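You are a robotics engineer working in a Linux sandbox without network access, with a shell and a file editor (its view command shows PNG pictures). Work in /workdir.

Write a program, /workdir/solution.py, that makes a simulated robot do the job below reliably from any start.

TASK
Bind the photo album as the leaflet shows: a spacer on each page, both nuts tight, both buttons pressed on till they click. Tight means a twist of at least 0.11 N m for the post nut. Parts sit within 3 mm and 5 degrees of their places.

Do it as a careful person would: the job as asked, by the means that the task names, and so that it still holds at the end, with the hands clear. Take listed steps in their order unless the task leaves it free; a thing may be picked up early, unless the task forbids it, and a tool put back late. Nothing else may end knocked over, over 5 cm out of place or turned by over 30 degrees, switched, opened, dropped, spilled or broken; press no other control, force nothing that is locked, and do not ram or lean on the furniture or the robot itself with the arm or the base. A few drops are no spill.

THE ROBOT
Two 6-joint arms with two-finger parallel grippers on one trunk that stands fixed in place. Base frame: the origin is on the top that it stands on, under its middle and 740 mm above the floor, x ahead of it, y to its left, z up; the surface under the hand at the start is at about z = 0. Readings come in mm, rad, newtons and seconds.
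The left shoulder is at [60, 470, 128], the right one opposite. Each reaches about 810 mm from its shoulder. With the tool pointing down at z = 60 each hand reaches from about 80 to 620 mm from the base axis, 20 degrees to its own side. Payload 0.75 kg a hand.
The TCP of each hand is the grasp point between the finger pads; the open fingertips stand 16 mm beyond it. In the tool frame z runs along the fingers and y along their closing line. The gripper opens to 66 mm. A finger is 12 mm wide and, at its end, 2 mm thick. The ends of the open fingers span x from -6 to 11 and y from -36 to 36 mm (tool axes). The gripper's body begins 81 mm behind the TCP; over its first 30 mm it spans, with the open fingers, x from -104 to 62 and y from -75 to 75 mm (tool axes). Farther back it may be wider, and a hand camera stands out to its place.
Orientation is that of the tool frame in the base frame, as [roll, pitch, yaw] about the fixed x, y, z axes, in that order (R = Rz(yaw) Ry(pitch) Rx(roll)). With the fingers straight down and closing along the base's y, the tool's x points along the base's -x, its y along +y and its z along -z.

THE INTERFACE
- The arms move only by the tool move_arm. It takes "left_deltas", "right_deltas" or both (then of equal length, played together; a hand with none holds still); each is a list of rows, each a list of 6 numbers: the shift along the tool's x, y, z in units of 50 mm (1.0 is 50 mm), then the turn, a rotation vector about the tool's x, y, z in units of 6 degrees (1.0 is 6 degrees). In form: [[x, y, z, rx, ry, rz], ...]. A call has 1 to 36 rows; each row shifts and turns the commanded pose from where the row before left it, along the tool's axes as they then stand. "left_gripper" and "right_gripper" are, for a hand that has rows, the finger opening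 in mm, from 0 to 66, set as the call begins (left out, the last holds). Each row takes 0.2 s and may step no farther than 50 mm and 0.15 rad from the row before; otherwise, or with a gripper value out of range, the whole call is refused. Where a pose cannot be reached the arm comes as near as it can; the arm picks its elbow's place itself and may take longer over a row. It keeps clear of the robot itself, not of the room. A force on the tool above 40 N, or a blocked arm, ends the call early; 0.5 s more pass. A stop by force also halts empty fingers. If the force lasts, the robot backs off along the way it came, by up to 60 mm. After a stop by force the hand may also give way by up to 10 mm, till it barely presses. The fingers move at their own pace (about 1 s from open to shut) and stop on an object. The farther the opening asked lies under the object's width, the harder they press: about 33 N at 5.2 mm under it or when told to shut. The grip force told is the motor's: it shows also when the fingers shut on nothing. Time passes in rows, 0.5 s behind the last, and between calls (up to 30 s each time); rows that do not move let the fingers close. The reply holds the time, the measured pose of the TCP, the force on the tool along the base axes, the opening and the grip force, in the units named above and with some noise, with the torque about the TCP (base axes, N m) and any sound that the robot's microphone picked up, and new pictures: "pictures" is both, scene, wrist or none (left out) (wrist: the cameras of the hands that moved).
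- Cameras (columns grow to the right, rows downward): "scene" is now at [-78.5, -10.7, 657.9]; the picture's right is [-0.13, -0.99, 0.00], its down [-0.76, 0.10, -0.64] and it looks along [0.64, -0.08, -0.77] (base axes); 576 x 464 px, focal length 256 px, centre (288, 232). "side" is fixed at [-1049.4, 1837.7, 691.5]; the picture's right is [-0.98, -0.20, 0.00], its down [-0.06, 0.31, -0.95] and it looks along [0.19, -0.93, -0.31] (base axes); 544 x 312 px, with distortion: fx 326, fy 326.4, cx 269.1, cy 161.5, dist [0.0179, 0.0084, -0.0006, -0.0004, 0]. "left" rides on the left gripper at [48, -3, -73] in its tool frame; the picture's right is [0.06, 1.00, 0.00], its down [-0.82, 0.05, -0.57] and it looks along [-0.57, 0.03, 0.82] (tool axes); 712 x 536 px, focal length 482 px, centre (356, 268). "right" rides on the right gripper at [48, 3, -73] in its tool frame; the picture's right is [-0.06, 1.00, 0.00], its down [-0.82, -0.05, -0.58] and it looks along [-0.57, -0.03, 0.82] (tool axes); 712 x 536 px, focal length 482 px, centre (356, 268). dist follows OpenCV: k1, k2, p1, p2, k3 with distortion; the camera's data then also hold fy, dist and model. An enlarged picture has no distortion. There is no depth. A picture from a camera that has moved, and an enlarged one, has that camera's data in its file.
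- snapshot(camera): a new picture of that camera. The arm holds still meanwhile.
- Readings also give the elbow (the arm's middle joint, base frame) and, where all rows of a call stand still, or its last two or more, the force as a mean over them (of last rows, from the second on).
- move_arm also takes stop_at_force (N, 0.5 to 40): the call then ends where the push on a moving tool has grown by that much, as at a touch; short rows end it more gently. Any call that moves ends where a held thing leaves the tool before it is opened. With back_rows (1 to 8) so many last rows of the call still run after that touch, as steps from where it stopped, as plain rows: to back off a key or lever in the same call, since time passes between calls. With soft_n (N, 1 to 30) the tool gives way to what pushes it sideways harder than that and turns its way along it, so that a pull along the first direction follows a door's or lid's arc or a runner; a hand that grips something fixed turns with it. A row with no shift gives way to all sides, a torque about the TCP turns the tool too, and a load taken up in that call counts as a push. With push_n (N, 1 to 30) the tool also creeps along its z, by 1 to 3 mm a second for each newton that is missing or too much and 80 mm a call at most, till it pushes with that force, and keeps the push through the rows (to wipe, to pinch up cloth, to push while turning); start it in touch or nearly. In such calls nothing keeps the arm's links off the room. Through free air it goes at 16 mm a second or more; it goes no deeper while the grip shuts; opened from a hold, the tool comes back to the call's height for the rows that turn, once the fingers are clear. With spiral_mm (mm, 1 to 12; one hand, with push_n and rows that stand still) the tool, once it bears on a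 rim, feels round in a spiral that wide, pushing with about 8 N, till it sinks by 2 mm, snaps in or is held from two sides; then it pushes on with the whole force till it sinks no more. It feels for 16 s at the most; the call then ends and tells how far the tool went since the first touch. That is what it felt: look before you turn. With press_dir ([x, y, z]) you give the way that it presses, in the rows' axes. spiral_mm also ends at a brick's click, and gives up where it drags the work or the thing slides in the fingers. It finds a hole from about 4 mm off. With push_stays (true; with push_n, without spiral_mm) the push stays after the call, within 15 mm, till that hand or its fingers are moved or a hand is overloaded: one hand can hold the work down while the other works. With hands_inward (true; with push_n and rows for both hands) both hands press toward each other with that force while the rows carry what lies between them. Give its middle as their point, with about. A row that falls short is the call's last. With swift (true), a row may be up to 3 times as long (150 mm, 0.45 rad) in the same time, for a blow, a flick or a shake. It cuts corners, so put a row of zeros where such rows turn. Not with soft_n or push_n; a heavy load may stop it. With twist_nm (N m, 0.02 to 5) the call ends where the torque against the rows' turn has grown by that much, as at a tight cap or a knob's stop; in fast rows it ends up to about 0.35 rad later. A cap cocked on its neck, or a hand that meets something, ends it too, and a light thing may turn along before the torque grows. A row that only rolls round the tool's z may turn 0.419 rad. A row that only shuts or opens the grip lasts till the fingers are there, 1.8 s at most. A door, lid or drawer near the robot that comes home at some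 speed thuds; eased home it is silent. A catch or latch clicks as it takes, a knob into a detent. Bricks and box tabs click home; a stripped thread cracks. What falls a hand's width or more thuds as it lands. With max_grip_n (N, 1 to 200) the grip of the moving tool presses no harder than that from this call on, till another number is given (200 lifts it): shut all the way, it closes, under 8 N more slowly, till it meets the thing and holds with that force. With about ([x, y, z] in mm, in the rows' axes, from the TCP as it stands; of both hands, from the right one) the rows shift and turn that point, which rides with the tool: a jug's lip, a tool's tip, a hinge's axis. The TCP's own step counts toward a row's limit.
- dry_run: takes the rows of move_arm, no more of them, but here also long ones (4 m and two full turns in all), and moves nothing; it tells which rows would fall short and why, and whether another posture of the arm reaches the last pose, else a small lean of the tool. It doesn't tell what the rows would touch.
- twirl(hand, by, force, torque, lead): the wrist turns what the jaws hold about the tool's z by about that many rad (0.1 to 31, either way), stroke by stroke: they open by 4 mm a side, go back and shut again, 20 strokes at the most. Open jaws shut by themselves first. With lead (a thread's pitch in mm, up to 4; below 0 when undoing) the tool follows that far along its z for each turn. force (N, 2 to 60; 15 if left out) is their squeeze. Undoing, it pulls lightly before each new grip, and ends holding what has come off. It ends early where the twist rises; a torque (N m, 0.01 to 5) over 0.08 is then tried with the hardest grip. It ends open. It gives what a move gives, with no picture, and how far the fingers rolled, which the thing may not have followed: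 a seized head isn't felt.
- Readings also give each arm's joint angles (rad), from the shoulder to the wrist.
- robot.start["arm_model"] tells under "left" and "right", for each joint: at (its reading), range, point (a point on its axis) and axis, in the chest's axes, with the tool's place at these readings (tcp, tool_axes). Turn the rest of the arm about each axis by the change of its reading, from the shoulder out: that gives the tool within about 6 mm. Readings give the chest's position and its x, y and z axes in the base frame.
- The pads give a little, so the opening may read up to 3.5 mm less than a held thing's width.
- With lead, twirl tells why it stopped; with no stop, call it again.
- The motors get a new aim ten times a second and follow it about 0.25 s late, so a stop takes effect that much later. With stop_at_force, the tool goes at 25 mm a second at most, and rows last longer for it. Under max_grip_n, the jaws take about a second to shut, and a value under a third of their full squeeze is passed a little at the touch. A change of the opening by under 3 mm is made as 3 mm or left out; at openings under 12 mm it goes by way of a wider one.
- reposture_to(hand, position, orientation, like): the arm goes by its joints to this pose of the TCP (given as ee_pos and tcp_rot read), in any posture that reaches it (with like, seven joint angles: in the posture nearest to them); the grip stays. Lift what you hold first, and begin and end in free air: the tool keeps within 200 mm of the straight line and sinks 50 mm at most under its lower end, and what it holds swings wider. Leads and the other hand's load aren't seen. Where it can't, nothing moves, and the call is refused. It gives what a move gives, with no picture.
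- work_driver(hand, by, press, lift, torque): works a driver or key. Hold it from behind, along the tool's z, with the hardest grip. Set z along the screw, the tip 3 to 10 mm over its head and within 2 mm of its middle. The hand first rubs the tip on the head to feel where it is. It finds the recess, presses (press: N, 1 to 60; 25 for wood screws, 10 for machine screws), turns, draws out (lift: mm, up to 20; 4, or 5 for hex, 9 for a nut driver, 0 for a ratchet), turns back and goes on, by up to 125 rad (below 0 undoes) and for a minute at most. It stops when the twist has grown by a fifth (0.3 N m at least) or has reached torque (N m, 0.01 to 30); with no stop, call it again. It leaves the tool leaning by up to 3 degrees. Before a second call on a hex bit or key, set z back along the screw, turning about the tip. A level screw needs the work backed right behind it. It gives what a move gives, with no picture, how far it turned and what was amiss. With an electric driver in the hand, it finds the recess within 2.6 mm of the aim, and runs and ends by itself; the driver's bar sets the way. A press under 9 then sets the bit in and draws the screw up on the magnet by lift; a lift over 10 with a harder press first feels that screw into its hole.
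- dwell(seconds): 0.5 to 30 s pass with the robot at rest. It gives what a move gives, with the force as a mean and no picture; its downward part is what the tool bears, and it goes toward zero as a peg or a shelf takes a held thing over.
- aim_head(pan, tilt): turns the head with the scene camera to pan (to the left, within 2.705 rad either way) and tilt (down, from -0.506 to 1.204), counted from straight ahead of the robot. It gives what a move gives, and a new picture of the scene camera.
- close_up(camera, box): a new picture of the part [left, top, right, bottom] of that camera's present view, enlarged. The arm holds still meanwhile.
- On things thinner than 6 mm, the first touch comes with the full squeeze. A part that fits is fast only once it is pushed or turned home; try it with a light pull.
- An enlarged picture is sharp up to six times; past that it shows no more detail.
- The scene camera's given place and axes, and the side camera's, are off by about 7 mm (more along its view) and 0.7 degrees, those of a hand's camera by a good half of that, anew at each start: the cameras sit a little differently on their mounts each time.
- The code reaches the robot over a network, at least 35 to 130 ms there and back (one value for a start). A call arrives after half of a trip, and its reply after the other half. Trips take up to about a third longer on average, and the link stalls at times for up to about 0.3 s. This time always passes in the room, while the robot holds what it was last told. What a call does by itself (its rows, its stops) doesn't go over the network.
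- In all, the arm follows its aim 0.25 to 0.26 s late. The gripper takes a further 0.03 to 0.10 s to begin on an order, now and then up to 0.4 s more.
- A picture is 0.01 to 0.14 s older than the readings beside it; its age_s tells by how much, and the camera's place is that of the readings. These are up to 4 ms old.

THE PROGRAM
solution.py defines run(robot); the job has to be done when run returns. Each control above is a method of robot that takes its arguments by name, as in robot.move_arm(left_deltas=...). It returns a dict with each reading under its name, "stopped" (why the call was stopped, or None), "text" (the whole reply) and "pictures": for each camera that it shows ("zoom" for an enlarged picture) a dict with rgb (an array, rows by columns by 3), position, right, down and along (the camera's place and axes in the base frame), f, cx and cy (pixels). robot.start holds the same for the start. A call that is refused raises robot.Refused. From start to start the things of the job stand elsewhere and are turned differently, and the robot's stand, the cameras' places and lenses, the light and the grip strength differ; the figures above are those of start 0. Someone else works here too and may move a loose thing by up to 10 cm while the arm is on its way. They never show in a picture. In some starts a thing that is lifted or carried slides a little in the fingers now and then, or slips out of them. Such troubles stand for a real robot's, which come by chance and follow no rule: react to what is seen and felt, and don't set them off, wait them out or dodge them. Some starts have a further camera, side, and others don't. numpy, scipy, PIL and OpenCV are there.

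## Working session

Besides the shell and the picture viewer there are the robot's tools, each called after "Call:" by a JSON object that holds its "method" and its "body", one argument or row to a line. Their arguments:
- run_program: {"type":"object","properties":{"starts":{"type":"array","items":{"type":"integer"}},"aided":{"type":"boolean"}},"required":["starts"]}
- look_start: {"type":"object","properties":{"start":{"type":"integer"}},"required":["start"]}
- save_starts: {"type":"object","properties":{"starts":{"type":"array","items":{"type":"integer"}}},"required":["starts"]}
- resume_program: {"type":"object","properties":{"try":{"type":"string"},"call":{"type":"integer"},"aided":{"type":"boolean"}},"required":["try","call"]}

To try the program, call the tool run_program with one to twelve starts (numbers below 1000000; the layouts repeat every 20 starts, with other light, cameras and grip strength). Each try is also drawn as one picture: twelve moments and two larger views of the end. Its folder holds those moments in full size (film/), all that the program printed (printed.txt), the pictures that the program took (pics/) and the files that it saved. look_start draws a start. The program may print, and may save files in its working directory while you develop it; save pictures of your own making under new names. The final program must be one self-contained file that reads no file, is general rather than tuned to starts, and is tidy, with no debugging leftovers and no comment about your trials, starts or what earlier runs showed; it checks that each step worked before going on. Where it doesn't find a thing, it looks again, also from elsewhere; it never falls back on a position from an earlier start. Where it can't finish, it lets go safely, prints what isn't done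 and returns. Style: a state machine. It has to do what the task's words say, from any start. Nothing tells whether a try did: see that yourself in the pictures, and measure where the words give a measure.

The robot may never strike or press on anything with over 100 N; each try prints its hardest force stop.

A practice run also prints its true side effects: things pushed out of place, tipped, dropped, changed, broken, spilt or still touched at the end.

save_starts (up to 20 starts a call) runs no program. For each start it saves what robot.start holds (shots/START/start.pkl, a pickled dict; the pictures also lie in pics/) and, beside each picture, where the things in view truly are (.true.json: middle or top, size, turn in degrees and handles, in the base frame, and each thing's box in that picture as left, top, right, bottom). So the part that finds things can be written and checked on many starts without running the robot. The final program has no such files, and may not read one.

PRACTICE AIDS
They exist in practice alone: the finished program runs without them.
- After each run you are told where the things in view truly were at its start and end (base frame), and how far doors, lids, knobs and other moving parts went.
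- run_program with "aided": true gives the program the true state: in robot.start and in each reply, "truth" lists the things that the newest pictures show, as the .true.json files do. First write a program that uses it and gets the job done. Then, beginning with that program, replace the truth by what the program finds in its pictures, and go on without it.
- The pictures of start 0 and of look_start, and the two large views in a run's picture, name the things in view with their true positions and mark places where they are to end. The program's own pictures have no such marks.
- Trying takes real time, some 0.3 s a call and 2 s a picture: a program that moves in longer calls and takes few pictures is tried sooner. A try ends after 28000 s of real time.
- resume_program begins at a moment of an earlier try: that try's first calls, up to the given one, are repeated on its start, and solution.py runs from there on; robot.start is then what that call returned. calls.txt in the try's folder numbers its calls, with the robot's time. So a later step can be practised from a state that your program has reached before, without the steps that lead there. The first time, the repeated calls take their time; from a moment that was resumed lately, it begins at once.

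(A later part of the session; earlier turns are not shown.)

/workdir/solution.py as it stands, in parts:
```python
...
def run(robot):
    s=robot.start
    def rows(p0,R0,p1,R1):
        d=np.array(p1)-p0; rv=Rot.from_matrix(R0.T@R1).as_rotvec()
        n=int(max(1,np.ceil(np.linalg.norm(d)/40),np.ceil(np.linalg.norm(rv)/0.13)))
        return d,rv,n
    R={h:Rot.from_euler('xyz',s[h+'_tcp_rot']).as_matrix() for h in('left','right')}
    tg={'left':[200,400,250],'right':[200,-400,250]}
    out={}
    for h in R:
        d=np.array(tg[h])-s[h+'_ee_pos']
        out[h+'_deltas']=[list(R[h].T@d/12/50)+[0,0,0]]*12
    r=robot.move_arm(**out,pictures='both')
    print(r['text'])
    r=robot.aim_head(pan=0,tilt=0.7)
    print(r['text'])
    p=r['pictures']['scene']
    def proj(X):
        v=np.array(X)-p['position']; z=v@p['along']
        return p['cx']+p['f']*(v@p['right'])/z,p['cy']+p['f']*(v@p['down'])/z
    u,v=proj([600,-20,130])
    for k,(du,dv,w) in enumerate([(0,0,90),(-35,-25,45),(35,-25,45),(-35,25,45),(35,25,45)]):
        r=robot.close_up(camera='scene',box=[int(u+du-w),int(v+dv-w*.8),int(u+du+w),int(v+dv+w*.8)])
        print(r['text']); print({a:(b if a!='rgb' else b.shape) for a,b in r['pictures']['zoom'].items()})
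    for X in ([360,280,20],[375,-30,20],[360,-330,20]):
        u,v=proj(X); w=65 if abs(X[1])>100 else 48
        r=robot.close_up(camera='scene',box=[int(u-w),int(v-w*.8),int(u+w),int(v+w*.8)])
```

Call:
{"method": "run_program", "body": {
  "starts": [0],
  "aided": true
}}

```text
start 0: the program ran to its end; ended at 5 s after 10 calls; force stops 0; side effects: none; picture: runs/002_start0/film.png
truly, at the start (base frame, mm): album page middle [352.0, -279.0, 19.0], turned -89.0 degrees; spacer strip middle [405.0, 392.0, 18.0], turned 0.0 degrees; album page middle [270.0, 222.0, 19.0], turned -90.0 degrees; spacer strip middle [405.0, 362.0, 18.0], turned 0.0 degrees; album page middle [450.0, 222.0, 19.0], turned -90.0 degrees; spacer strip middle [405.0, 332.0, 18.0], turned 0.0 degrees; album page middle [262.0, -280.0, 19.0], turned -89.0 degrees; spacer strip middle [398.0, -395.0, 18.0], turned 1.0 degrees; album page middle [360.0, 222.0, 19.0], turned -90.0 degrees; spacer strip middle [399.0, -437.0, 18.0], turned 1.0 degrees; front cover middle [442.0, -278.0, 21.0], turned -89.0 degrees; post nut middle [292.0, 370.0, 14.0], turned -90.0 degrees; post nut middle [163.0, 148.0, 7.0], turned -20.0 degrees; snap button middle [305.0, -477.0, 6.0], turned -11.0 degrees; snap button middle [174.0, -208.0, 6.0], turned -5.0 degrees; back cover middle [375.0, -30.0, 39.0], turned -90.0 degrees
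truly, at the end (base frame, mm): album page middle [352.0, -279.0, 19.0], turned -89.0 degrees; spacer strip middle [405.0, 392.0, 18.0], turned 0.0 degrees; album page middle [270.0, 222.0, 19.0], turned -90.0 degrees; spacer strip middle [405.0, 362.0, 18.0], turned 0.0 degrees; album page middle [450.0, 222.0, 19.0], turned -90.0 degrees; spacer strip middle [405.0, 332.0, 18.0], turned 0.0 degrees; album page middle [262.0, -280.0, 19.0], turned -89.0 degrees; spacer strip middle [398.0, -395.0, 18.0], turned 1.0 degrees; album page middle [360.0, 222.0, 19.0], turned -90.0 degrees; spacer strip middle [399.0, -437.0, 18.0], turned 1.0 degrees; front cover middle [442.0, -278.0, 21.0], turned -89.0 degrees; post nut middle [292.0, 370.0, 14.0], turned -90.0 degrees; post nut middle [163.0, 148.0, 7.0], turned -20.0 degrees; snap button middle [305.0, -477.0, 6.0], turned -11.0 degrees; snap button middle [174.0, -208.0, 6.0], turned -5.0 degrees; right page board middle [353.0, -327.0, 8.0], turned -89.0 degrees
joints allow a turn about the tool's z of: [2.618, -3.491]
chest position: [-0.1, 0.0, 128.1]
chest axes: [[1.0, 0.0, 0.0], [0.0, 1.0, 0.0], [0.0, 0.0, 1.0]]
head pan, tilt: [-0.129, 0.873]
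clock: 4.2
left_ee_pos: [198.7, 400.8, 249.8]
left_tcp_rot: [3.138, -0.003, 3.135]
left_wrist_force: [1.7, -2.7, 3.2]
left_wrist_torque: [0.01, -0.1, 0.1]
left_gripper_width: 66.0
left_gripper_force: 0.0
left_joint angles: [0.463, -0.67, 0.0, 2.075, 0.0, 1.742, 0.456]
left_elbow: [-65.1, 532.0, 400.1]
right_ee_pos: [200.9, -399.6, 251.5]
right_tcp_rot: [-3.14, -0.003, -3.134]
right_wrist_force: [2.7, 2.2, 2.5]
right_wrist_torque: [-0.01, -0.1, -0.03]
right_gripper_width: 66.0
right_gripper_force: 0.0
right_joint angles: [0.464, -0.661, 0.0, 2.066, 0.0, 1.744, 0.457]
right_elbow: [-63.0, -532.1, 400.9]
chest position: [-0.1, 0.0, 128.1]
chest axes: [[1.0, 0.0, 0.0], [0.0, 1.0, 0.0], [0.0, 0.0, 1.0]]
head pan, tilt: [-0.002, 0.702]
3.20 times; it has an f, cx and cy of its own
{'position': array([-6.890e+01, -2.000e-01,  6.727e+02]), 'right': array([-0.0022, -1.    ,  0.    ]), 'down': array([-0.6456,  0.0015, -0.7637]), 'along': array([ 0.7637, -0.0017, -0.6456]), 'f': 817.9, 'cx': 272.0, 'cy': 251.2, 'age_s': 0.087, 'rgb': (464, 576, 3)}
6.40 times; it has an f, cx and cy of its own
{'position': array([-6.890e+01, -2.000e-01,  6.727e+02]), 'right': array([-0.0022, -1.    ,  0.    ]), 'down': array([-0.6456,  0.0014, -0.7637]), 'along': array([ 0.7637, -0.0017, -0.6456]), 'f': 1635.9, 'cx': 480.0, 'cy': 430.4, 'age_s': 0.09, 'rgb': (464, 576, 3)}
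6.40 times; it has an f, cx and cy of its own
{'position': array([-6.890e+01, -2.000e-01,  6.727e+02]), 'right': array([-0.0022, -1.    ,  0.    ]), 'down': array([-0.6456,  0.0014, -0.7637]), 'along': array([ 0.7637, -0.0017, -0.6456]), 'f': 1635.9, 'cx': 32.0, 'cy': 430.4, 'age_s': 0.07, 'rgb': (464, 576, 3)}
6.40 times; it has an f, cx and cy of its own
{'position': array([-6.890e+01, -2.000e-01,  6.727e+02]), 'right': array([-0.0022, -1.    ,  0.    ]), 'down': array([-0.6456,  0.0014, -0.7637]), 'along': array([ 0.7637, -0.0017, -0.6456]), 'f': 1635.9, 'cx': 480.0, 'cy': 110.4, 'age_s': 0.084, 'rgb': (464, 576, 3)}
6.40 times; it has an f, cx and cy of its own
{'position': array([-6.890e+01, -2.000e-01,  6.727e+02]), 'right': array([-0.0022, -1.    ,  0.    ]), 'down': array([-0.6456,  0.0014, -0.7637]), 'along': array([ 0.7637, -0.0017, -0.6456]), 'f': 1635.9, 'cx': 32.0, 'cy': 110.4, 'age_s': 0.074, 'rgb': (464, 576, 3)}
```

```bash
cd /workdir; ls -R runs/002_start0; cat runs/002_start0/calls.txt | cut -c1-300; head -50 runs/002_start0/printed.txt; python3 - <<'E'
from PIL import Image
import glob
f=sorted(glob.glob('runs/002_start0/pics/*zoom.png'))
print(f)
W=Image.new('RGB',(2*864,2*696))
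for i in range(4): W.paste(Image.open(f[1+i]).resize((864,696),Image.LANCZOS),((i%2)*864,(i//2)*696))
W.save('v/leaf.png')
W=Image.new('RGB',(2*864,2*696))
for i,k in enumerate([0,5,6,7]): W.paste(Image.open(f[k]).resize((864,696),Image.LANCZOS),((i%2)*864,(i//2)*696))
W.save('v/b.png')
E
```

```text
runs/002_start0:
calls.txt
film
film.png
pics
printed.txt
solution.py

runs/002_start0/film:
00_0s.png
01_0s.png
02_3s.png
03_3s.png
04_3s.png
05_3s.png
06_4s.png
07_4s.png
08_4s.png
09_4s.png
10_5s.png
11_5s.png

runs/002_start0/pics:
000_left.json
000_left.png
000_right.json
000_right.png
000_scene.json
000_scene.png
000_side.json
000_side.png
001_left.json
001_left.png
001_right.json
001_right.png
001_scene.json
001_scene.png
002_scene.json
002_scene.png
003_zoom.json
003_zoom.png
004_zoom.json
004_zoom.png
005_zoom.json
005_zoom.png
006_zoom.json
006_zoom.png
007_zoom.json
007_zoom.png
008_zoom.json
008_zoom.png
009_zoom.json
009_zoom.png
010_zoom.json
010_zoom.png
1 3.0 s move_arm
2 4.2 s aim_head
3 4.3 s close_up
4 4.4 s close_up
5 4.5 s close_up
6 4.6 s close_up
7 4.7 s close_up
8 4.8 s close_up
9 4.8 s close_up
10 4.9 s close_up
clock: 3.0
left_ee_pos: [199.6, 400.1, 250.2]
left_tcp_rot: [3.139, -0.002, 3.136]
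left_wrist_force: [3.1, -2.6, 3.6]
left_wrist_torque: [-0.02, -0.06, 0.1]
left_gripper_width: 66.0
left_gripper_force: 0.2
left_joint angles: [0.464, -0.668, 0.0, 2.073, 0.0, 1.742, 0.459]
left_elbow: [-65.1, 532.0, 400.1]
right_ee_pos: [201.3, -399.0, 251.5]
right_tcp_rot: [-3.14, -0.002, -3.134]
right_wrist_force: [2.6, 2.3, 2.5]
right_wrist_torque: [-0.03, -0.1, -0.06]
right_gripper_width: 66.0
right_gripper_force: 0.1
right_joint angles: [0.464, -0.66, 0.0, 2.065, 0.0, 1.742, 0.457]
right_elbow: [-61.9, -531.2, 402.0]
left joints allow a turn about the tool's z of: [3.491, -2.618]
right joints allow a turn about the tool's z of: [2.618, -3.491]
chest position: [-0.1, 0.0, 128.1]
chest axes: [[1.0, 0.0, 0.0], [0.0, 1.0, 0.0], [0.0, 0.0, 1.0]]
head pan, tilt: [-0.129, 0.873]
clock: 4.2
left_ee_pos: [198.7, 400.8, 249.8]
left_tcp_rot: [3.138, -0.003, 3.135]
left_wrist_force: [1.7, -2.7, 3.2]
left_wrist_torque: [0.01, -0.1, 0.1]
left_gripper_width: 66.0
left_gripper_force: 0.0
left_joint angles: [0.463, -0.67, 0.0, 2.075, 0.0, 1.742, 0.456]
left_elbow: [-65.1, 532.0, 400.1]
right_ee_pos: [200.9, -399.6, 251.5]
right_tcp_rot: [-3.14, -0.003, -3.134]
right_wrist_force: [2.7, 2.2, 2.5]
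right_wrist_torque: [-0.01, -0.1, -0.03]
right_gripper_width: 66.0
right_gripper_force: 0.0
right_joint angles: [0.464, -0.661, 0.0, 2.066, 0.0, 1.744, 0.457]
right_elbow: [-63.0, -532.1, 400.9]
chest position: [-0.1, 0.0, 128.1]
chest axes: [[1.0, 0.0, 0.0], [0.0, 1.0, 0.0], [0.0, 0.0, 1.0]]
head pan, tilt: [-0.002, 0.702]
3.20 times; it has an f, cx and cy of its own
{'position': array([-6.890e+01, -2.000e-01,  6.727e+02]), 'right': array([-0.0022, -1.    ,  0.    ]), 'down': array([-0.6456,  0.0015, -0.7637]), 'along': array([ 0.7637, -0.0017, -0.6456]), 'f': 817.9, 'cx': 272.0, 'cy': 251.2, 'age_s': 0.087, 'rgb': (464, 576, 3)}
6.40 times; it has an f, cx and cy of its own
{'position': array([-6.890e+01, -2.000e-01,  6.727e+02]), 'right': array([-0.0022, -1.    ,  0.    ]), 'down': array([-0.6456,  0.0014, -0.7637]), 'along': array([ 0.7637, -0.0017, -0.6456]), 'f': 1635.9, 'cx': 480.0, 'cy': 430.4, 'age_s': 0.09, 'rgb': (464, 576, 3)}
6.40 times; it has an f, cx and cy of its own
{'position': array([-6.890e+01, -2.000e-01,  6.727e+02]), 'right': array([-0.0022, -1.    ,  0.    ]), 'down': array([-0.6456,  0.0014, -0.7637]), 'along': array([ 0.7637, -0.0017, -0.6456]), 'f': 1635.9, 'cx': 32.0, 'cy': 430.4, 'age_s': 0.07, 'rgb': (464, 576, 3)}
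6.40 times; it has an f, cx and cy of its own
{'position': array([-6.890e+01, -2.000e-01,  6.727e+02]), 'right': array([-0.0022, -1.    ,  0.    ]), 'down': array([-0.6456,  0.0014, -0.7637]), 'along': array([ 0.7637, -0.0017, -0.6456]), 'f': 1635.9, 'cx': 480.0, 'cy': 110.4, 'age_s': 0.084, 'rgb': (464, 576, 3)}
['runs/002_start0/pics/003_zoom.png', 'runs/002_start0/pics/004_zoom.png', 'runs/002_start0/pics/005_zoom.png', 'runs/002_start0/pics/006_zoom.png', 'runs/002_start0/pics/007_zoom.png', 'runs/002_start0/pics/008_zoom.png', 'runs/002_start0/pics/009_zoom.png', 'runs/002_start0/pics/010_zoom.png']
```

View /workdir/v/leaf.png

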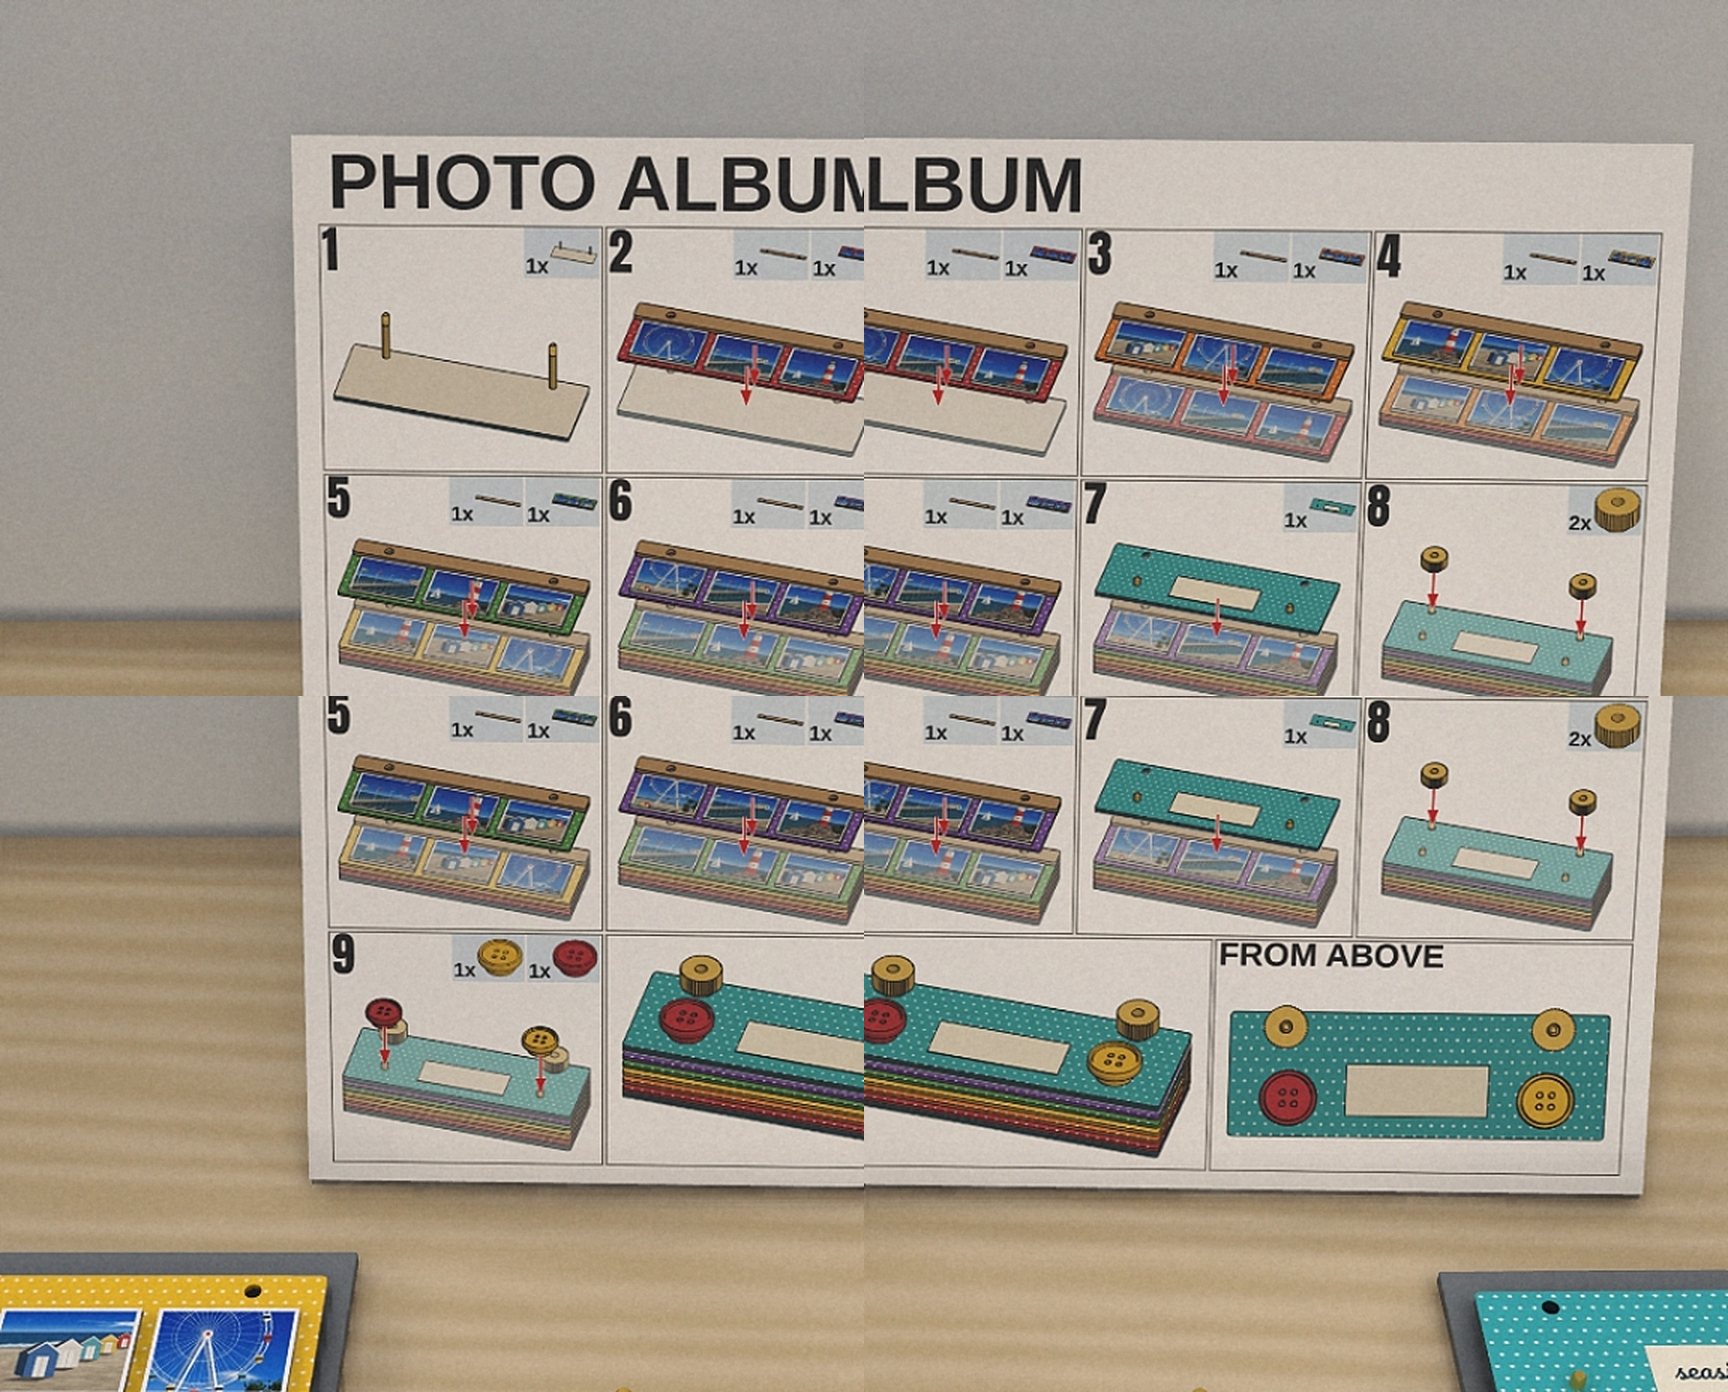

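View /workdir/v/b.png

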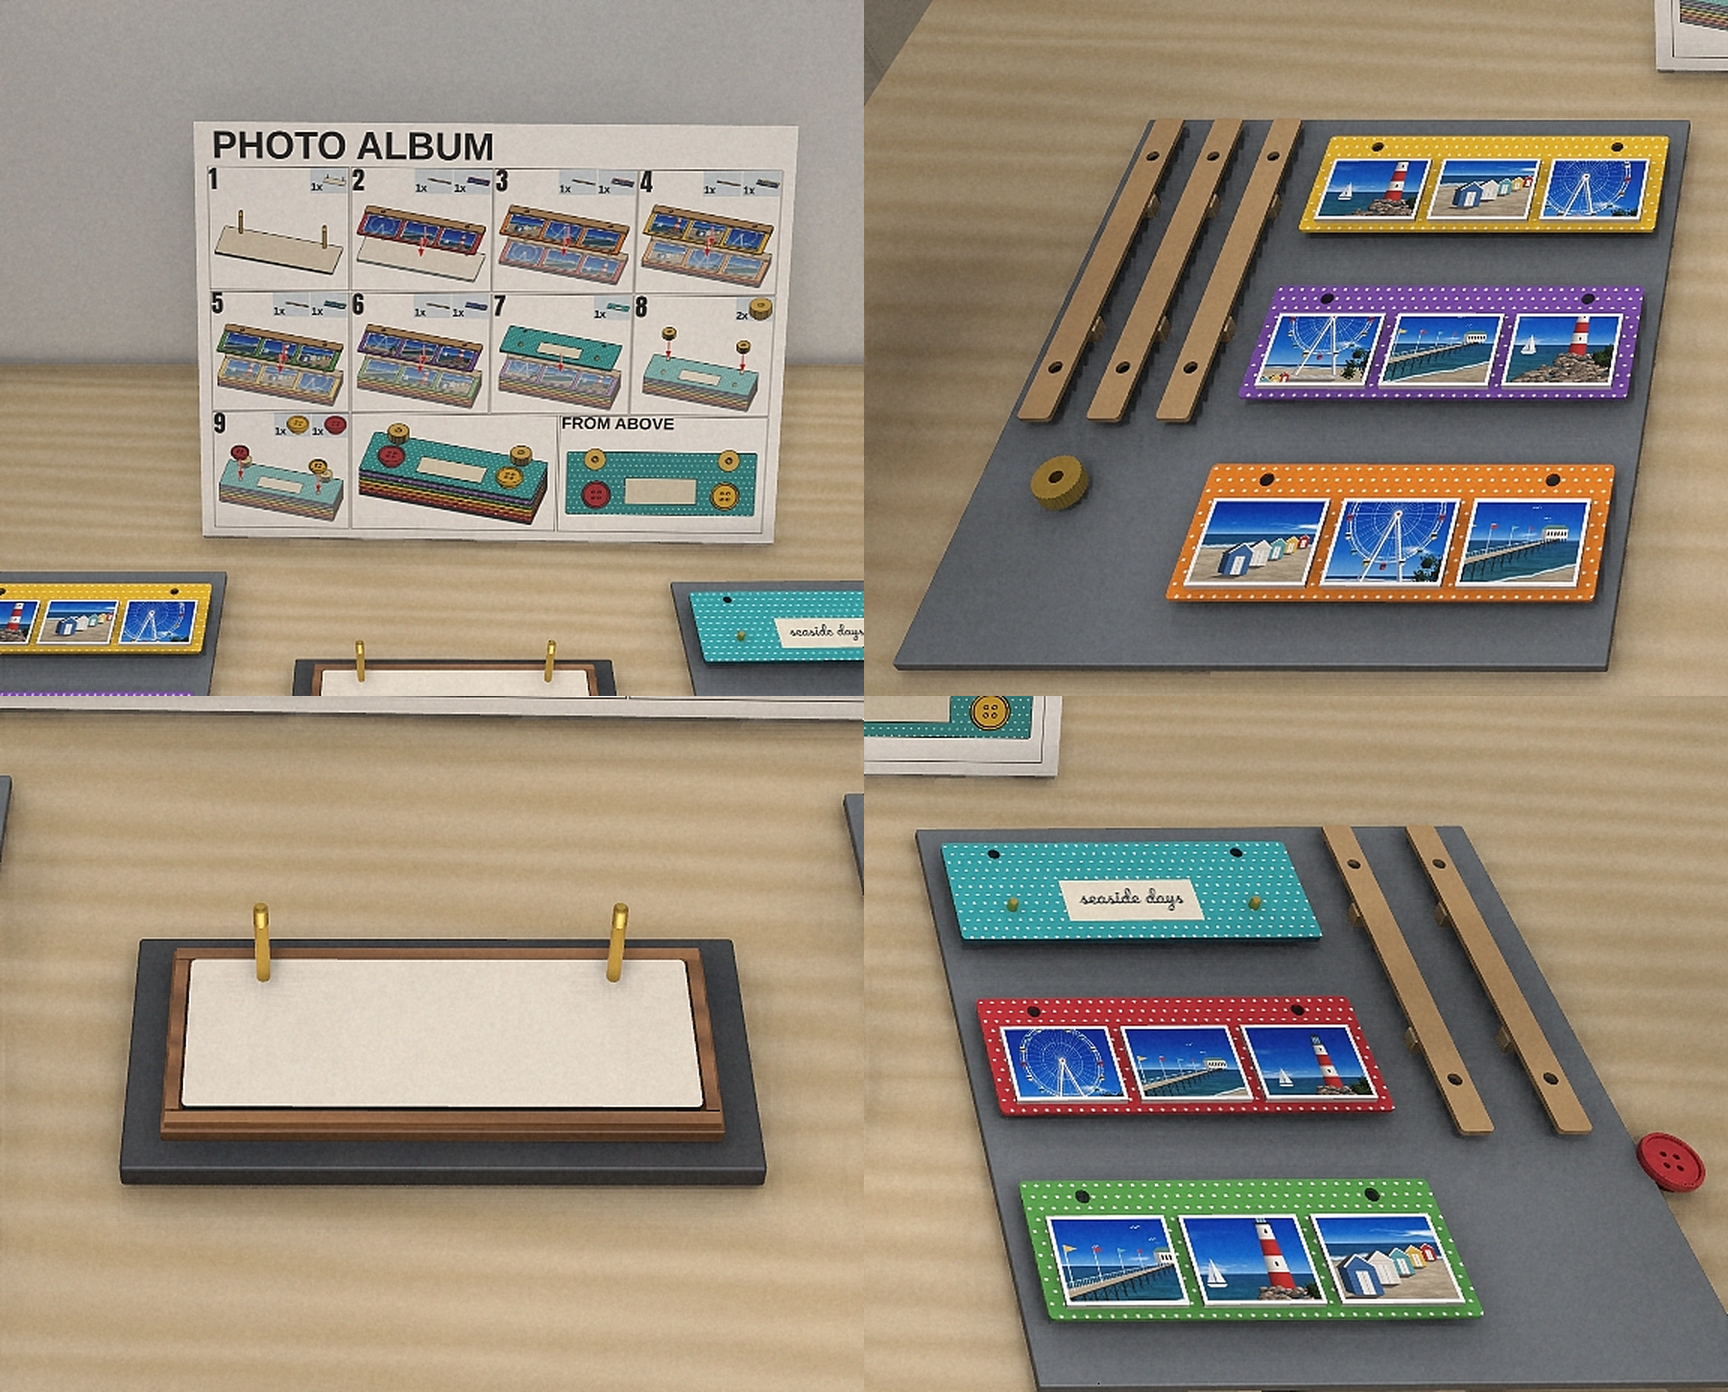

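```bash
cd /workdir
python3 - <<'E'
import pickle,numpy as np,cv2
ims=[]
for s in range(20):
    p=pickle.load(open(f'shots/{s}/start.pkl','rb'))['pictures']['scene']
    xs,ys=np.meshgrid(np.linspace(800,-20,290),np.linspace(560,-660,432),indexing='ij')
    V=np.stack([xs,ys,0*xs+10],-1)-p['position']
    z=V@p['along'];u=p['cx']+p['f']*(V@p['right'])/z;v=p['cy']+p['f']*(V@p['down'])/z
    im=cv2.remap(p['rgb'],u.astype('f4'),v.astype('f4'),cv2.INTER_CUBIC)
    cv2.putText(im,str(s),(5,20),0,0.7,(255,255,0),2)
    ims.append(im); print(s,p['f'],p['position'],p['rgb'].shape,[ (c,q['f']) for c,q in pickle.load(open(f'shots/{s}/start.pkl','rb'))['pictures'].items() if c!='scene'])
W=np.vstack([np.hstack(ims[i:i+4]) for i in range(0,20,4)])
cv2.imwrite('v/all.png',W[...,::-1])
E
```

```text
0 255.6 [-78.5 -10.7 657.9] (464, 576, 3) [('right', 481.7), ('left', 481.7), ('side', 326.0)]
1 278.8 [-94.2   5.9 640.3] (464, 576, 3) [('right', 481.7), ('left', 481.7), ('side', 290.5)]
2 224.3 [-87.7  -5.  646.1] (464, 576, 3) [('right', 481.7), ('left', 481.7), ('side', 396.8)]
3 277.2 [-97.3  -5.9 637.7] (464, 576, 3) [('right', 481.7), ('left', 481.7), ('side', 250.8)]
4 281.4 [-87.3   2.9 646.6] (464, 576, 3) [('right', 481.7), ('left', 481.7), ('side', 344.7)]
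5 285.5 [-96.1  -5.  638.6] (464, 576, 3) [('right', 481.7), ('left', 481.7), ('side', 364.6)]
6 217.9 [-89.3  -2.9 644.5] (464, 576, 3) [('right', 481.7), ('left', 481.7), ('side', 393.2)]
7 254.1 [-98.6   0.8 636.5] (464, 576, 3) [('right', 481.7), ('left', 481.7), ('side', 341.8)]
8 260.5 [-96.5  -5.1 638.2] (464, 576, 3) [('right', 481.7), ('left', 481.7), ('side', 396.7)]
9 232.1 [-93.9   2.  640.2] (464, 576, 3) [('right', 481.7), ('left', 481.7), ('side', 285.2)]
10 226.7 [-87.1  -2.  646.7] (464, 576, 3) [('right', 481.7), ('left', 481.7), ('side', 256.1)]
11 283.5 [-83.1  -8.6 651.6] (464, 576, 3) [('right', 481.7), ('left', 481.7), ('side', 250.0)]
12 298.5 [-80.9  -7.6 654.2] (464, 576, 3) [('right', 481.7), ('left', 481.7), ('side', 407.8)]
13 242.3 [-87.4  -5.3 646.6] (464, 576, 3) [('right', 481.7), ('left', 481.7), ('side', 258.4)]
14 252.6 [-90.7  -3.3 643.2] (464, 576, 3) [('right', 481.7), ('left', 481.7), ('side', 265.7)]
15 254.6 [-91.5  -3.9 642.5] (464, 576, 3) [('right', 481.7), ('left', 481.7), ('side', 247.7)]
16 251.9 [-9.800e+01 -4.000e-01  6.368e+02] (464, 576, 3) [('right', 481.7), ('left', 481.7), ('side', 353.0)]
17 247.8 [-87.9  -0.7 645.8] (464, 576, 3) [('right', 481.7), ('left', 481.7), ('side', 257.8)]
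18 259.9 [-83.1  -6.2 651.3] (464, 576, 3) [('right', 481.7), ('left', 481.7), ('side', 257.8)]
19 293.3 [-90.8  -3.8 643.1] (464, 576, 3) [('right', 481.7), ('left', 481.7), ('side', 383.6)]
```

View /workdir/v/all.png

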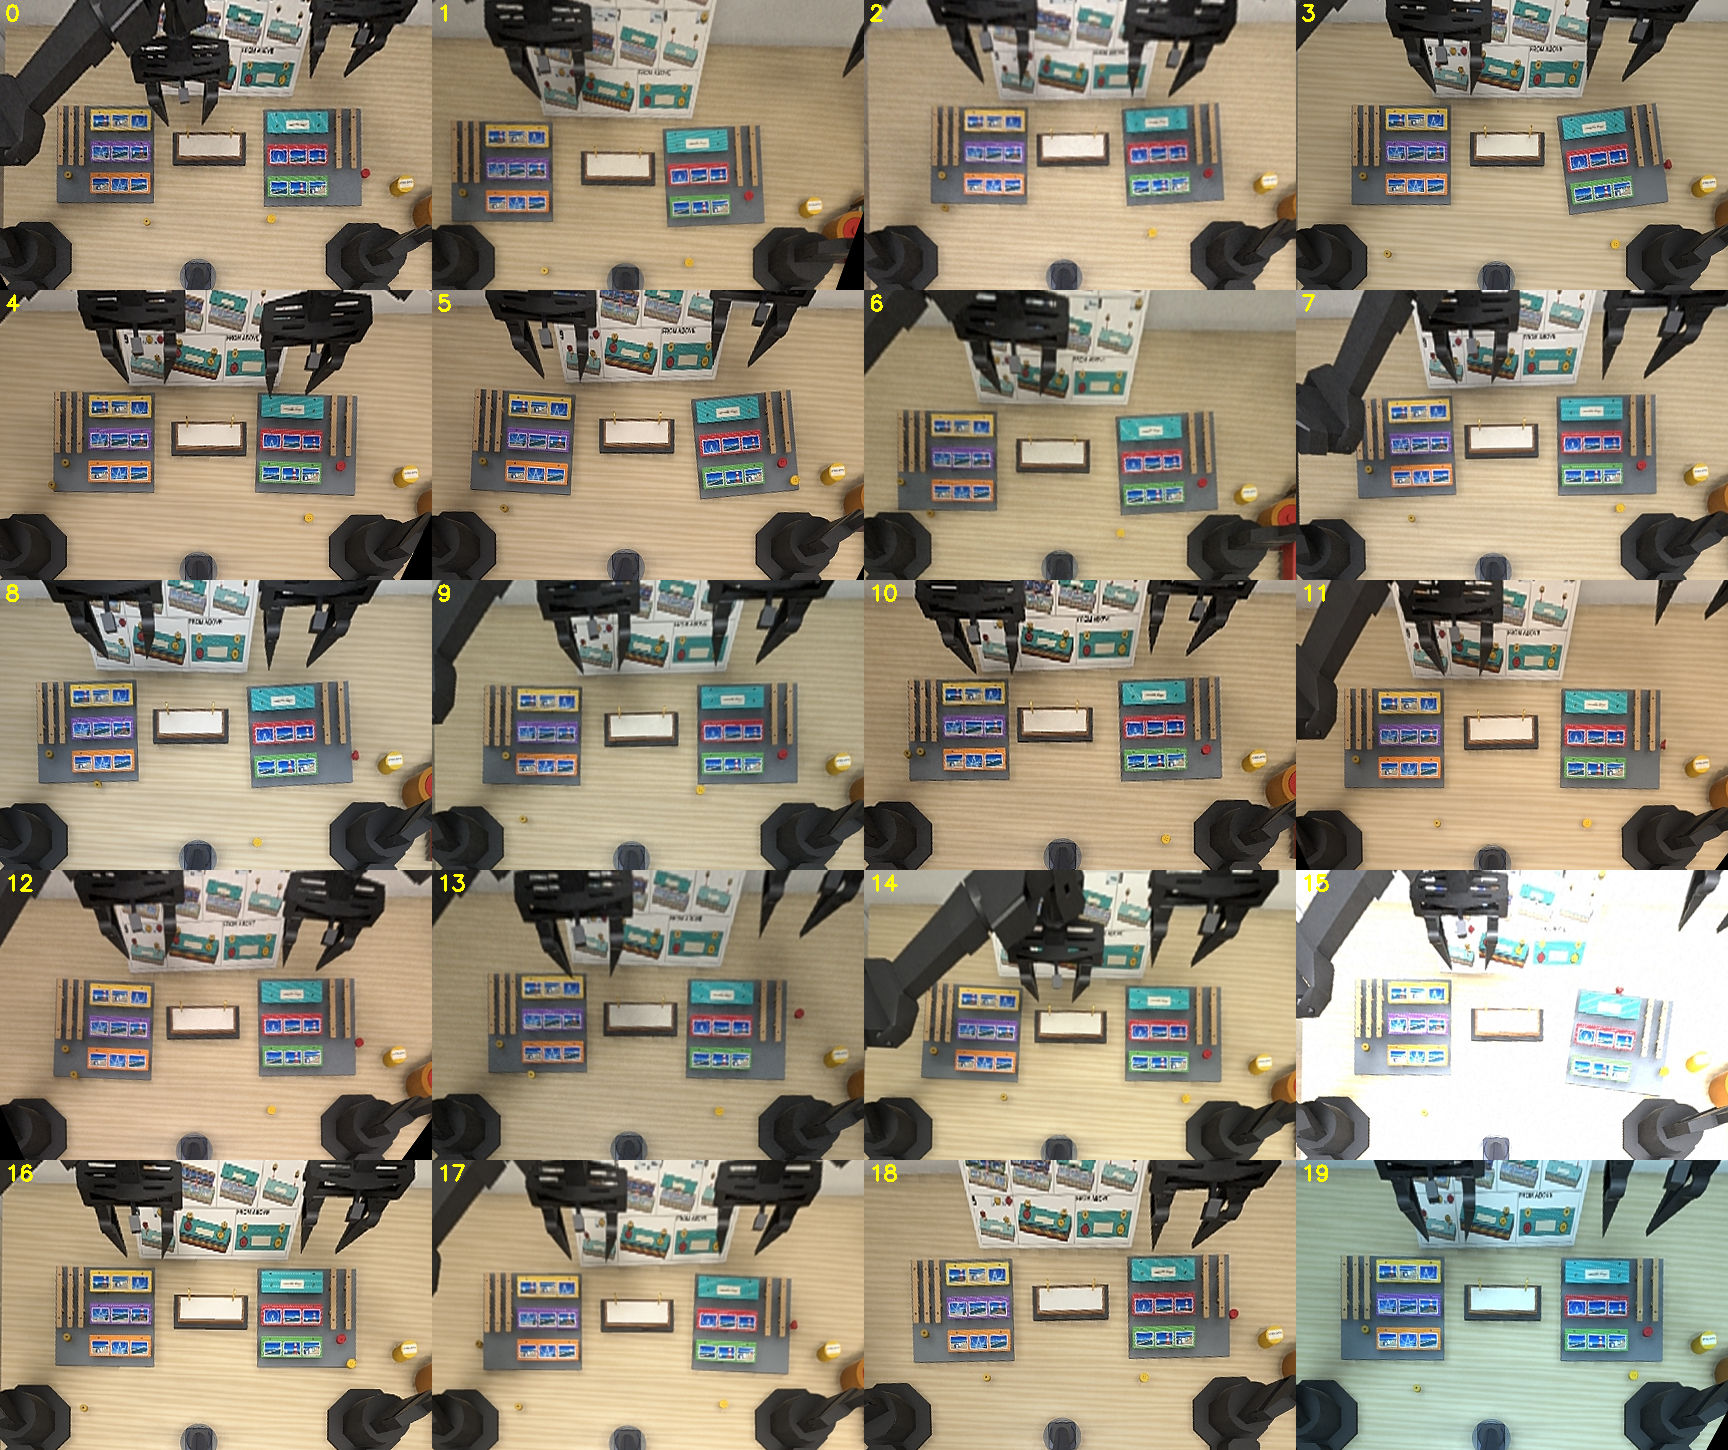

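```bash
cd /workdir; python3 - <<'E'
import pickle,numpy as np,cv2
ims=[]
for s in range(20):
  for c in ('left','right'):
    p=pickle.load(open(f'shots/{s}/start.pkl','rb'))['pictures'][c]
    im=cv2.resize(p['rgb'],(214,161),interpolation=cv2.INTER_AREA)
    cv2.putText(im,str(s)+c[0],(5,20),0,0.6,(255,255,0),2)
    ims.append(im)
W=np.vstack([np.hstack(ims[i:i+8]) for i in range(0,40,8)])
cv2.imwrite('v/all.png',W[...,::-1])
E
```

```text
(no output)
```

View /workdir/v/all.png

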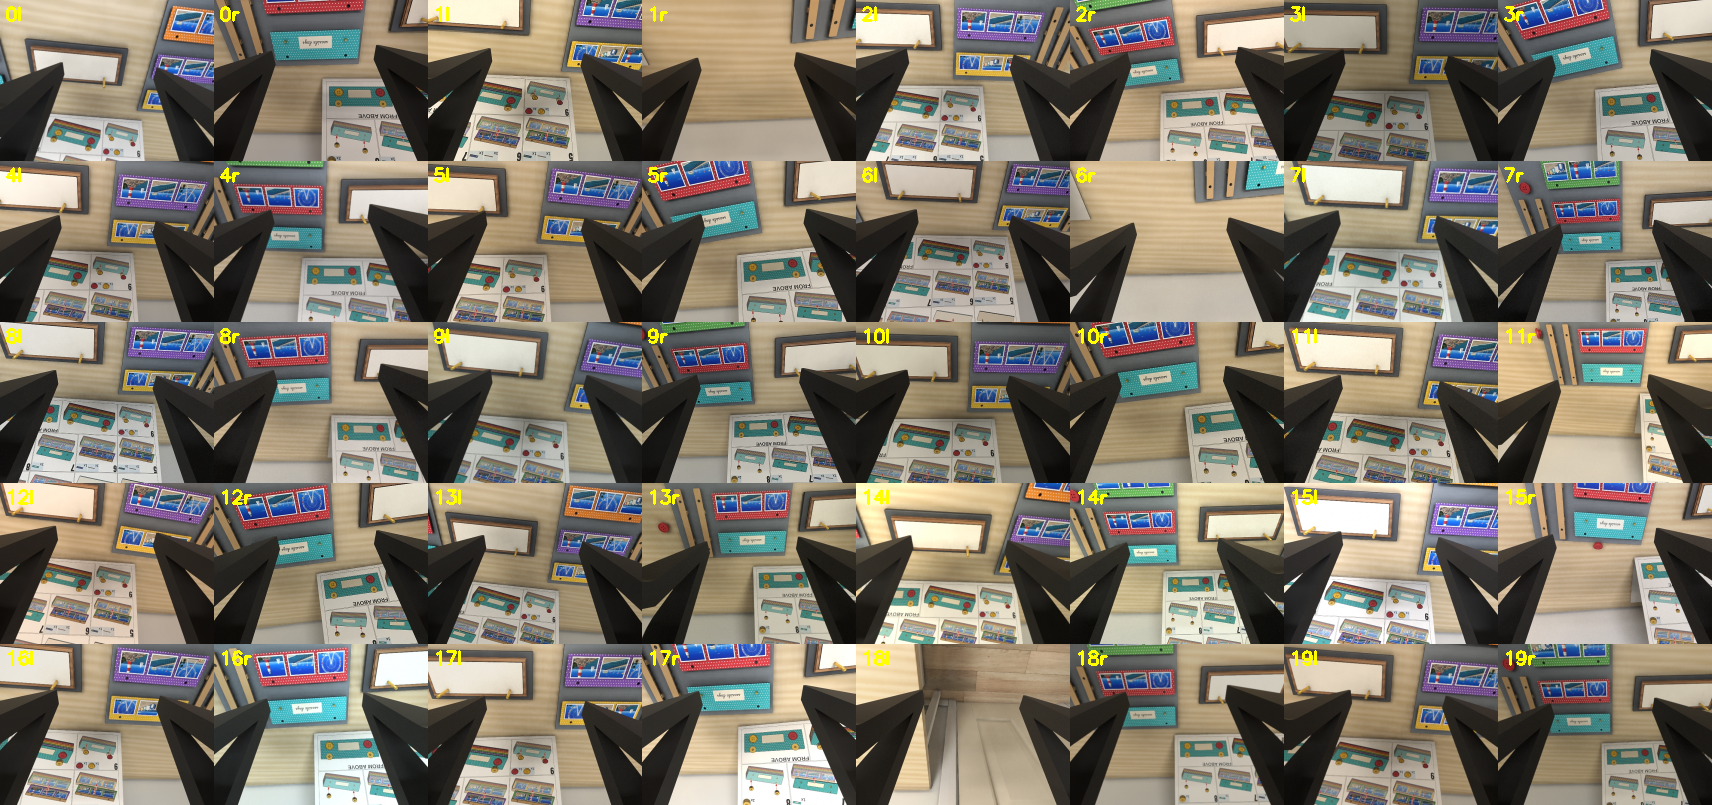

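```bash
cd /workdir; mkdir -p dev; cat > dev/base.py <<'E'
import numpy as np, pickle
from scipy.spatial.transform import Rotation as Rot
np.set_printoptions(precision=2,suppress=True,linewidth=200)
def down(yaw_deg):
    # tool x points to base direction yaw
    a=np.radians(yaw_deg); x=np.array([np.cos(a),np.sin(a),0]); z=np.array([0,0,-1.]); return np.c_[x,np.cross(z,x),z]
class Rig:
    def __init__(s,robot):
        s.robot=robot; s.r=robot.start; s.log=[]
        s.cmd={h:s.pose(h) for h in('left','right')}
    def pose(s,h): return np.array(s.r[h+'_ee_pos'],float),Rot.from_euler('xyz',s.r[h+'_tcp_rot']).as_matrix()
    def rows(s,h,p,R,step=40,n=None):
        p0,R0=s.cmd[h]; d=np.array(p,float)-p0; rv=Rot.from_matrix(R0.T@R).as_rotvec()
        if n is None: n=int(max(1,np.ceil(np.linalg.norm(d)/step),np.ceil(np.linalg.norm(rv)/0.14)))
        rows=[];Rc=R0
        for i in range(n):
            rows.append(list(Rc.T@d/n/50)+list(np.degrees(rv/n)/6)); Rc=Rc@Rot.from_rotvec(rv/n).as_matrix()
        return rows
    def go(s,h,p,R=None,step=40,still=0,grip=None,tag='',**kw):
        if R is None: R=s.cmd[h][1]
        rows=s.rows(h,p,R,step)+[[0]*6]*still
        if grip is not None: kw[h+'_gripper']=grip
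        s.r=s.robot.move_arm(**{h+'_deltas':rows},**kw)
        s.cmd[h]=(np.array(p,float),R)
        s.note(h,tag); return s.r
    def note(s,h,tag=''):
        pm,Rm=s.pose(h); p,R=s.cmd[h]
        print(tag,h,'t',s.r['clock'],'cmd',p,'meas',pm,'err',pm-p,np.degrees(Rot.from_matrix(Rm@R.T).as_rotvec()),'F',s.r[h+'_wrist_force'],'T',s.r[h+'_wrist_torque'],'w',s.r[h+'_gripper_width'],s.r['stopped'] or '')
        s.log.append(dict(tag=tag,h=h,cmd=s.cmd[h],r={k:v for k,v in s.r.items() if k!='pictures'},pics={c:{a:b for a,b in q.items() if a!='rgb'} for c,q in s.r.get('pictures',{}).items()}))
    def save(s): pickle.dump(s.log,open('log.pkl','wb'))
E
cat > dev/e1.py <<'E'
def run(robot):
    g=Rig(robot)
    g.go('right',[250,-350,230],down(180))
    h='left'
    g.go(h,[375,0,200],down(90))
    g.go(h,[375,0,90],down(90),pictures='wrist')
    for i in range(3): g.go(h,[375,0,90],tag='zero')
    p=np.array([375,0,90.])
    for ax in range(3):
        for sg,n in((1,8),(-1,12),(1,4)):
            for i in range(n):
                p=p.copy();p[ax]+=sg*0.7; g.go(h,p,tag=f'ax{ax}')
    for a in list(np.arange(0,3,0.5))+list(np.arange(3,-2,-0.5)):
        g.go(h,p,down(90+a),tag='yaw')
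    g.go(h,p,down(90))
    g.go(h,[397,30,85],down(180),pictures='wrist')
    r=robot.close_up(camera='left',box=[236,120,476,300])
    g.go(h,[350,222,70],down(180),pictures='wrist')
    g.go(h,[292,370,50],down(180),pictures='wrist')
    g.go(h,[380,362,70],down(180),pictures='wrist',grip=24)
    g.save()
E
cat dev/base.py dev/e1.py > solution.py
```

```text
(no output)
```

Call:
{"method": "run_program", "body": {
  "starts": [0],
  "aided": true
}}

```text
start 0: the program ran to its end; ended at 85 s after 100 calls; force stops 0; side effects: none; picture: runs/003_start0/film.png
truly, at the start (base frame, mm): album page middle [352.0, -279.0, 19.0], turned -89.0 degrees; spacer strip middle [405.0, 392.0, 18.0], turned 0.0 degrees; album page middle [270.0, 222.0, 19.0], turned -90.0 degrees; spacer strip middle [405.0, 362.0, 18.0], turned 0.0 degrees; album page middle [450.0, 222.0, 19.0], turned -90.0 degrees; spacer strip middle [405.0, 332.0, 18.0], turned 0.0 degrees; album page middle [262.0, -280.0, 19.0], turned -89.0 degrees; spacer strip middle [398.0, -395.0, 18.0], turned 1.0 degrees; album page middle [360.0, 222.0, 19.0], turned -90.0 degrees; spacer strip middle [399.0, -437.0, 18.0], turned 1.0 degrees; front cover middle [442.0, -278.0, 21.0], turned -89.0 degrees; post nut middle [292.0, 370.0, 14.0], turned -90.0 degrees; post nut middle [163.0, 148.0, 7.0], turned -20.0 degrees; snap button middle [305.0, -477.0, 6.0], turned -11.0 degrees; snap button middle [174.0, -208.0, 6.0], turned -5.0 degrees; back cover middle [375.0, -30.0, 39.0], turned -90.0 degrees
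truly, at the end (base frame, mm): album page middle [352.0, -279.0, 19.0], turned -89.0 degrees; spacer strip middle [405.0, 392.0, 18.0], turned 0.0 degrees; album page middle [270.0, 222.0, 19.0], turned -90.0 degrees; spacer strip middle [405.0, 362.0, 18.0], turned 0.0 degrees; album page middle [450.0, 222.0, 19.0], turned -90.0 degrees; spacer strip middle [405.0, 332.0, 18.0], turned 0.0 degrees; album page middle [262.0, -280.0, 19.0], turned -89.0 degrees; spacer strip middle [398.0, -395.0, 18.0], turned 1.0 degrees; album page middle [360.0, 222.0, 19.0], turned -90.0 degrees; spacer strip middle [399.0, -437.0, 18.0], turned 1.0 degrees; front cover middle [442.0, -278.0, 21.0], turned -89.0 degrees; post nut middle [292.0, 370.0, 14.0], turned -90.0 degrees; post nut middle [163.0, 148.0, 7.0], turned -20.0 degrees; snap button middle [305.0, -477.0, 6.0], turned -11.0 degrees; snap button middle [174.0, -208.0, 6.0], turned -5.0 degrees; right page board middle [353.0, -327.0, 8.0], turned -89.0 degrees
-0.02, -0.1] w 66.0 
yaw left t 68.8 cmd [375.   0.  90.] meas [329.7  11.6  99.2] err [-45.3  11.6   9.2] [ 0.85 -0.17 43.97] F [0.7, -1.7, 0.3] T [0.04, 0.02, -0.09] w 66.0 
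yaw left t 69.7 cmd [375.   0.  90.] meas [330.1  11.   99.1] err [-44.9  11.    9.1] [ 0.69 -0.23 44.11] F [3.3, -5.3, 1.0] T [0.07, 0.02, -0.08] w 66.0 
yaw left t 70.5 cmd [375.   0.  90.] meas [330.1  11.1  99.1] err [-44.9  11.1   9.1] [ 0.69 -0.24 44.61] F [2.6, -5.2, 1.2] T [0.09, 0.02, -0.1] w 66.0 
yaw left t 71.3 cmd [375.   0.  90.] meas [330.2  11.3  99.1] err [-44.8  11.3   9.1] [ 0.74 -0.35 44.99] F [2.0, -4.8, 0.5] T [0.05, 0.0, 0.06] w 66.0 
yaw left t 72.0 cmd [375.   0.  90.] meas [329.1  12.7  99.1] err [-45.9  12.7   9.1] [ 1.27 -0.11 45.09] F [-3.5, 5.5, -2.0] T [-0.03, -0.06, 0.08] w 66.0 
yaw left t 72.8 cmd [375.   0.  90.] meas [329.1  12.8  99.2] err [-45.9  12.8   9.2] [ 1.27 -0.12 45.18] F [-2.6, 3.7, -1.9] T [0.05, -0.03, 0.08] w 66.0 
yaw left t 73.6 cmd [375.   0.  90.] meas [329.2  12.7  99.3] err [-45.8  12.7   9.3] [ 1.27 -0.13 45.17] F [-3.6, 4.4, -1.1] T [0.0, -0.02, 0.06] w 66.0 
yaw left t 74.4 cmd [375.   0.  90.] meas [329.2  12.6  99.3] err [-45.8  12.6   9.3] [ 1.27 -0.15 45.1 ] F [-2.1, 4.0, -1.3] T [0.0, -0.05, 0.08] w 66.0 
yaw left t 75.2 cmd [375.   0.  90.] meas [329.5  12.4  99.9] err [-45.5  12.4   9.9] [ 1.16 -0.2  45.2 ] F [-5.0, 9.3, -2.3] T [-0.07, -0.11, 0.06] w 66.0 
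yaw left t 76.0 cmd [375.   0.  90.] meas [329.6  11.8  99.9] err [-45.4  11.8   9.9] [ 0.95 -0.17 44.9 ] F [0.9, -1.4, 1.0] T [0.14, 0.03, 0.07] w 66.0 
yaw left t 76.8 cmd [375.   0.  90.] meas [330.2  10.9 100. ] err [-44.8  10.9  10. ] [ 0.63 -0.17 45.  ] F [3.4, -7.3, 1.9] T [0.11, 0.04, 0.09] w 66.0 
 left t 77.8 cmd [375.   0.  90.] meas [329.9  11.3 100. ] err [-45.1  11.3  10. ] [ 0.82 -0.15 44.07] F [2.8, -5.1, 1.1] T [0.09, 0.01, -0.07] w 66.0 
 left t 80.8 cmd [397.  30.  85.] meas [322.7  46.3  90.2] err [-74.3  16.3   5.2] [ 1.36 -0.15 43.87] F [5.9, -10.1, 0.0] T [0.05, 0.12, -0.08] w 66.0 
 left t 82.5 cmd [350. 222.  70.] meas [159.  149.   82.7] err [-191.   -73.    12.7] [ 0.63 -0.51 44.67] F [2.7, -5.3, -1.0] T [0.02, 0.04, -0.06] w 66.0 
 left t 84.1 cmd [292. 370.  50.] meas [ 13.  213.2  65.3] err [-279.  -156.8   15.3] [ 0.27 -0.91 44.78] F [-0.2, -5.4, -0.1] T [0.06, 0.02, -0.06] w 66.0 
 left t 85.2 cmd [380. 362.  70.] meas [ 78.  268.4  86.4] err [-302.   -93.6   16.4] [-0.26 -0.68 44.89] F [0.4, -5.1, 0.1] T [-0.08, -0.04, 0.05] w 24.3
```

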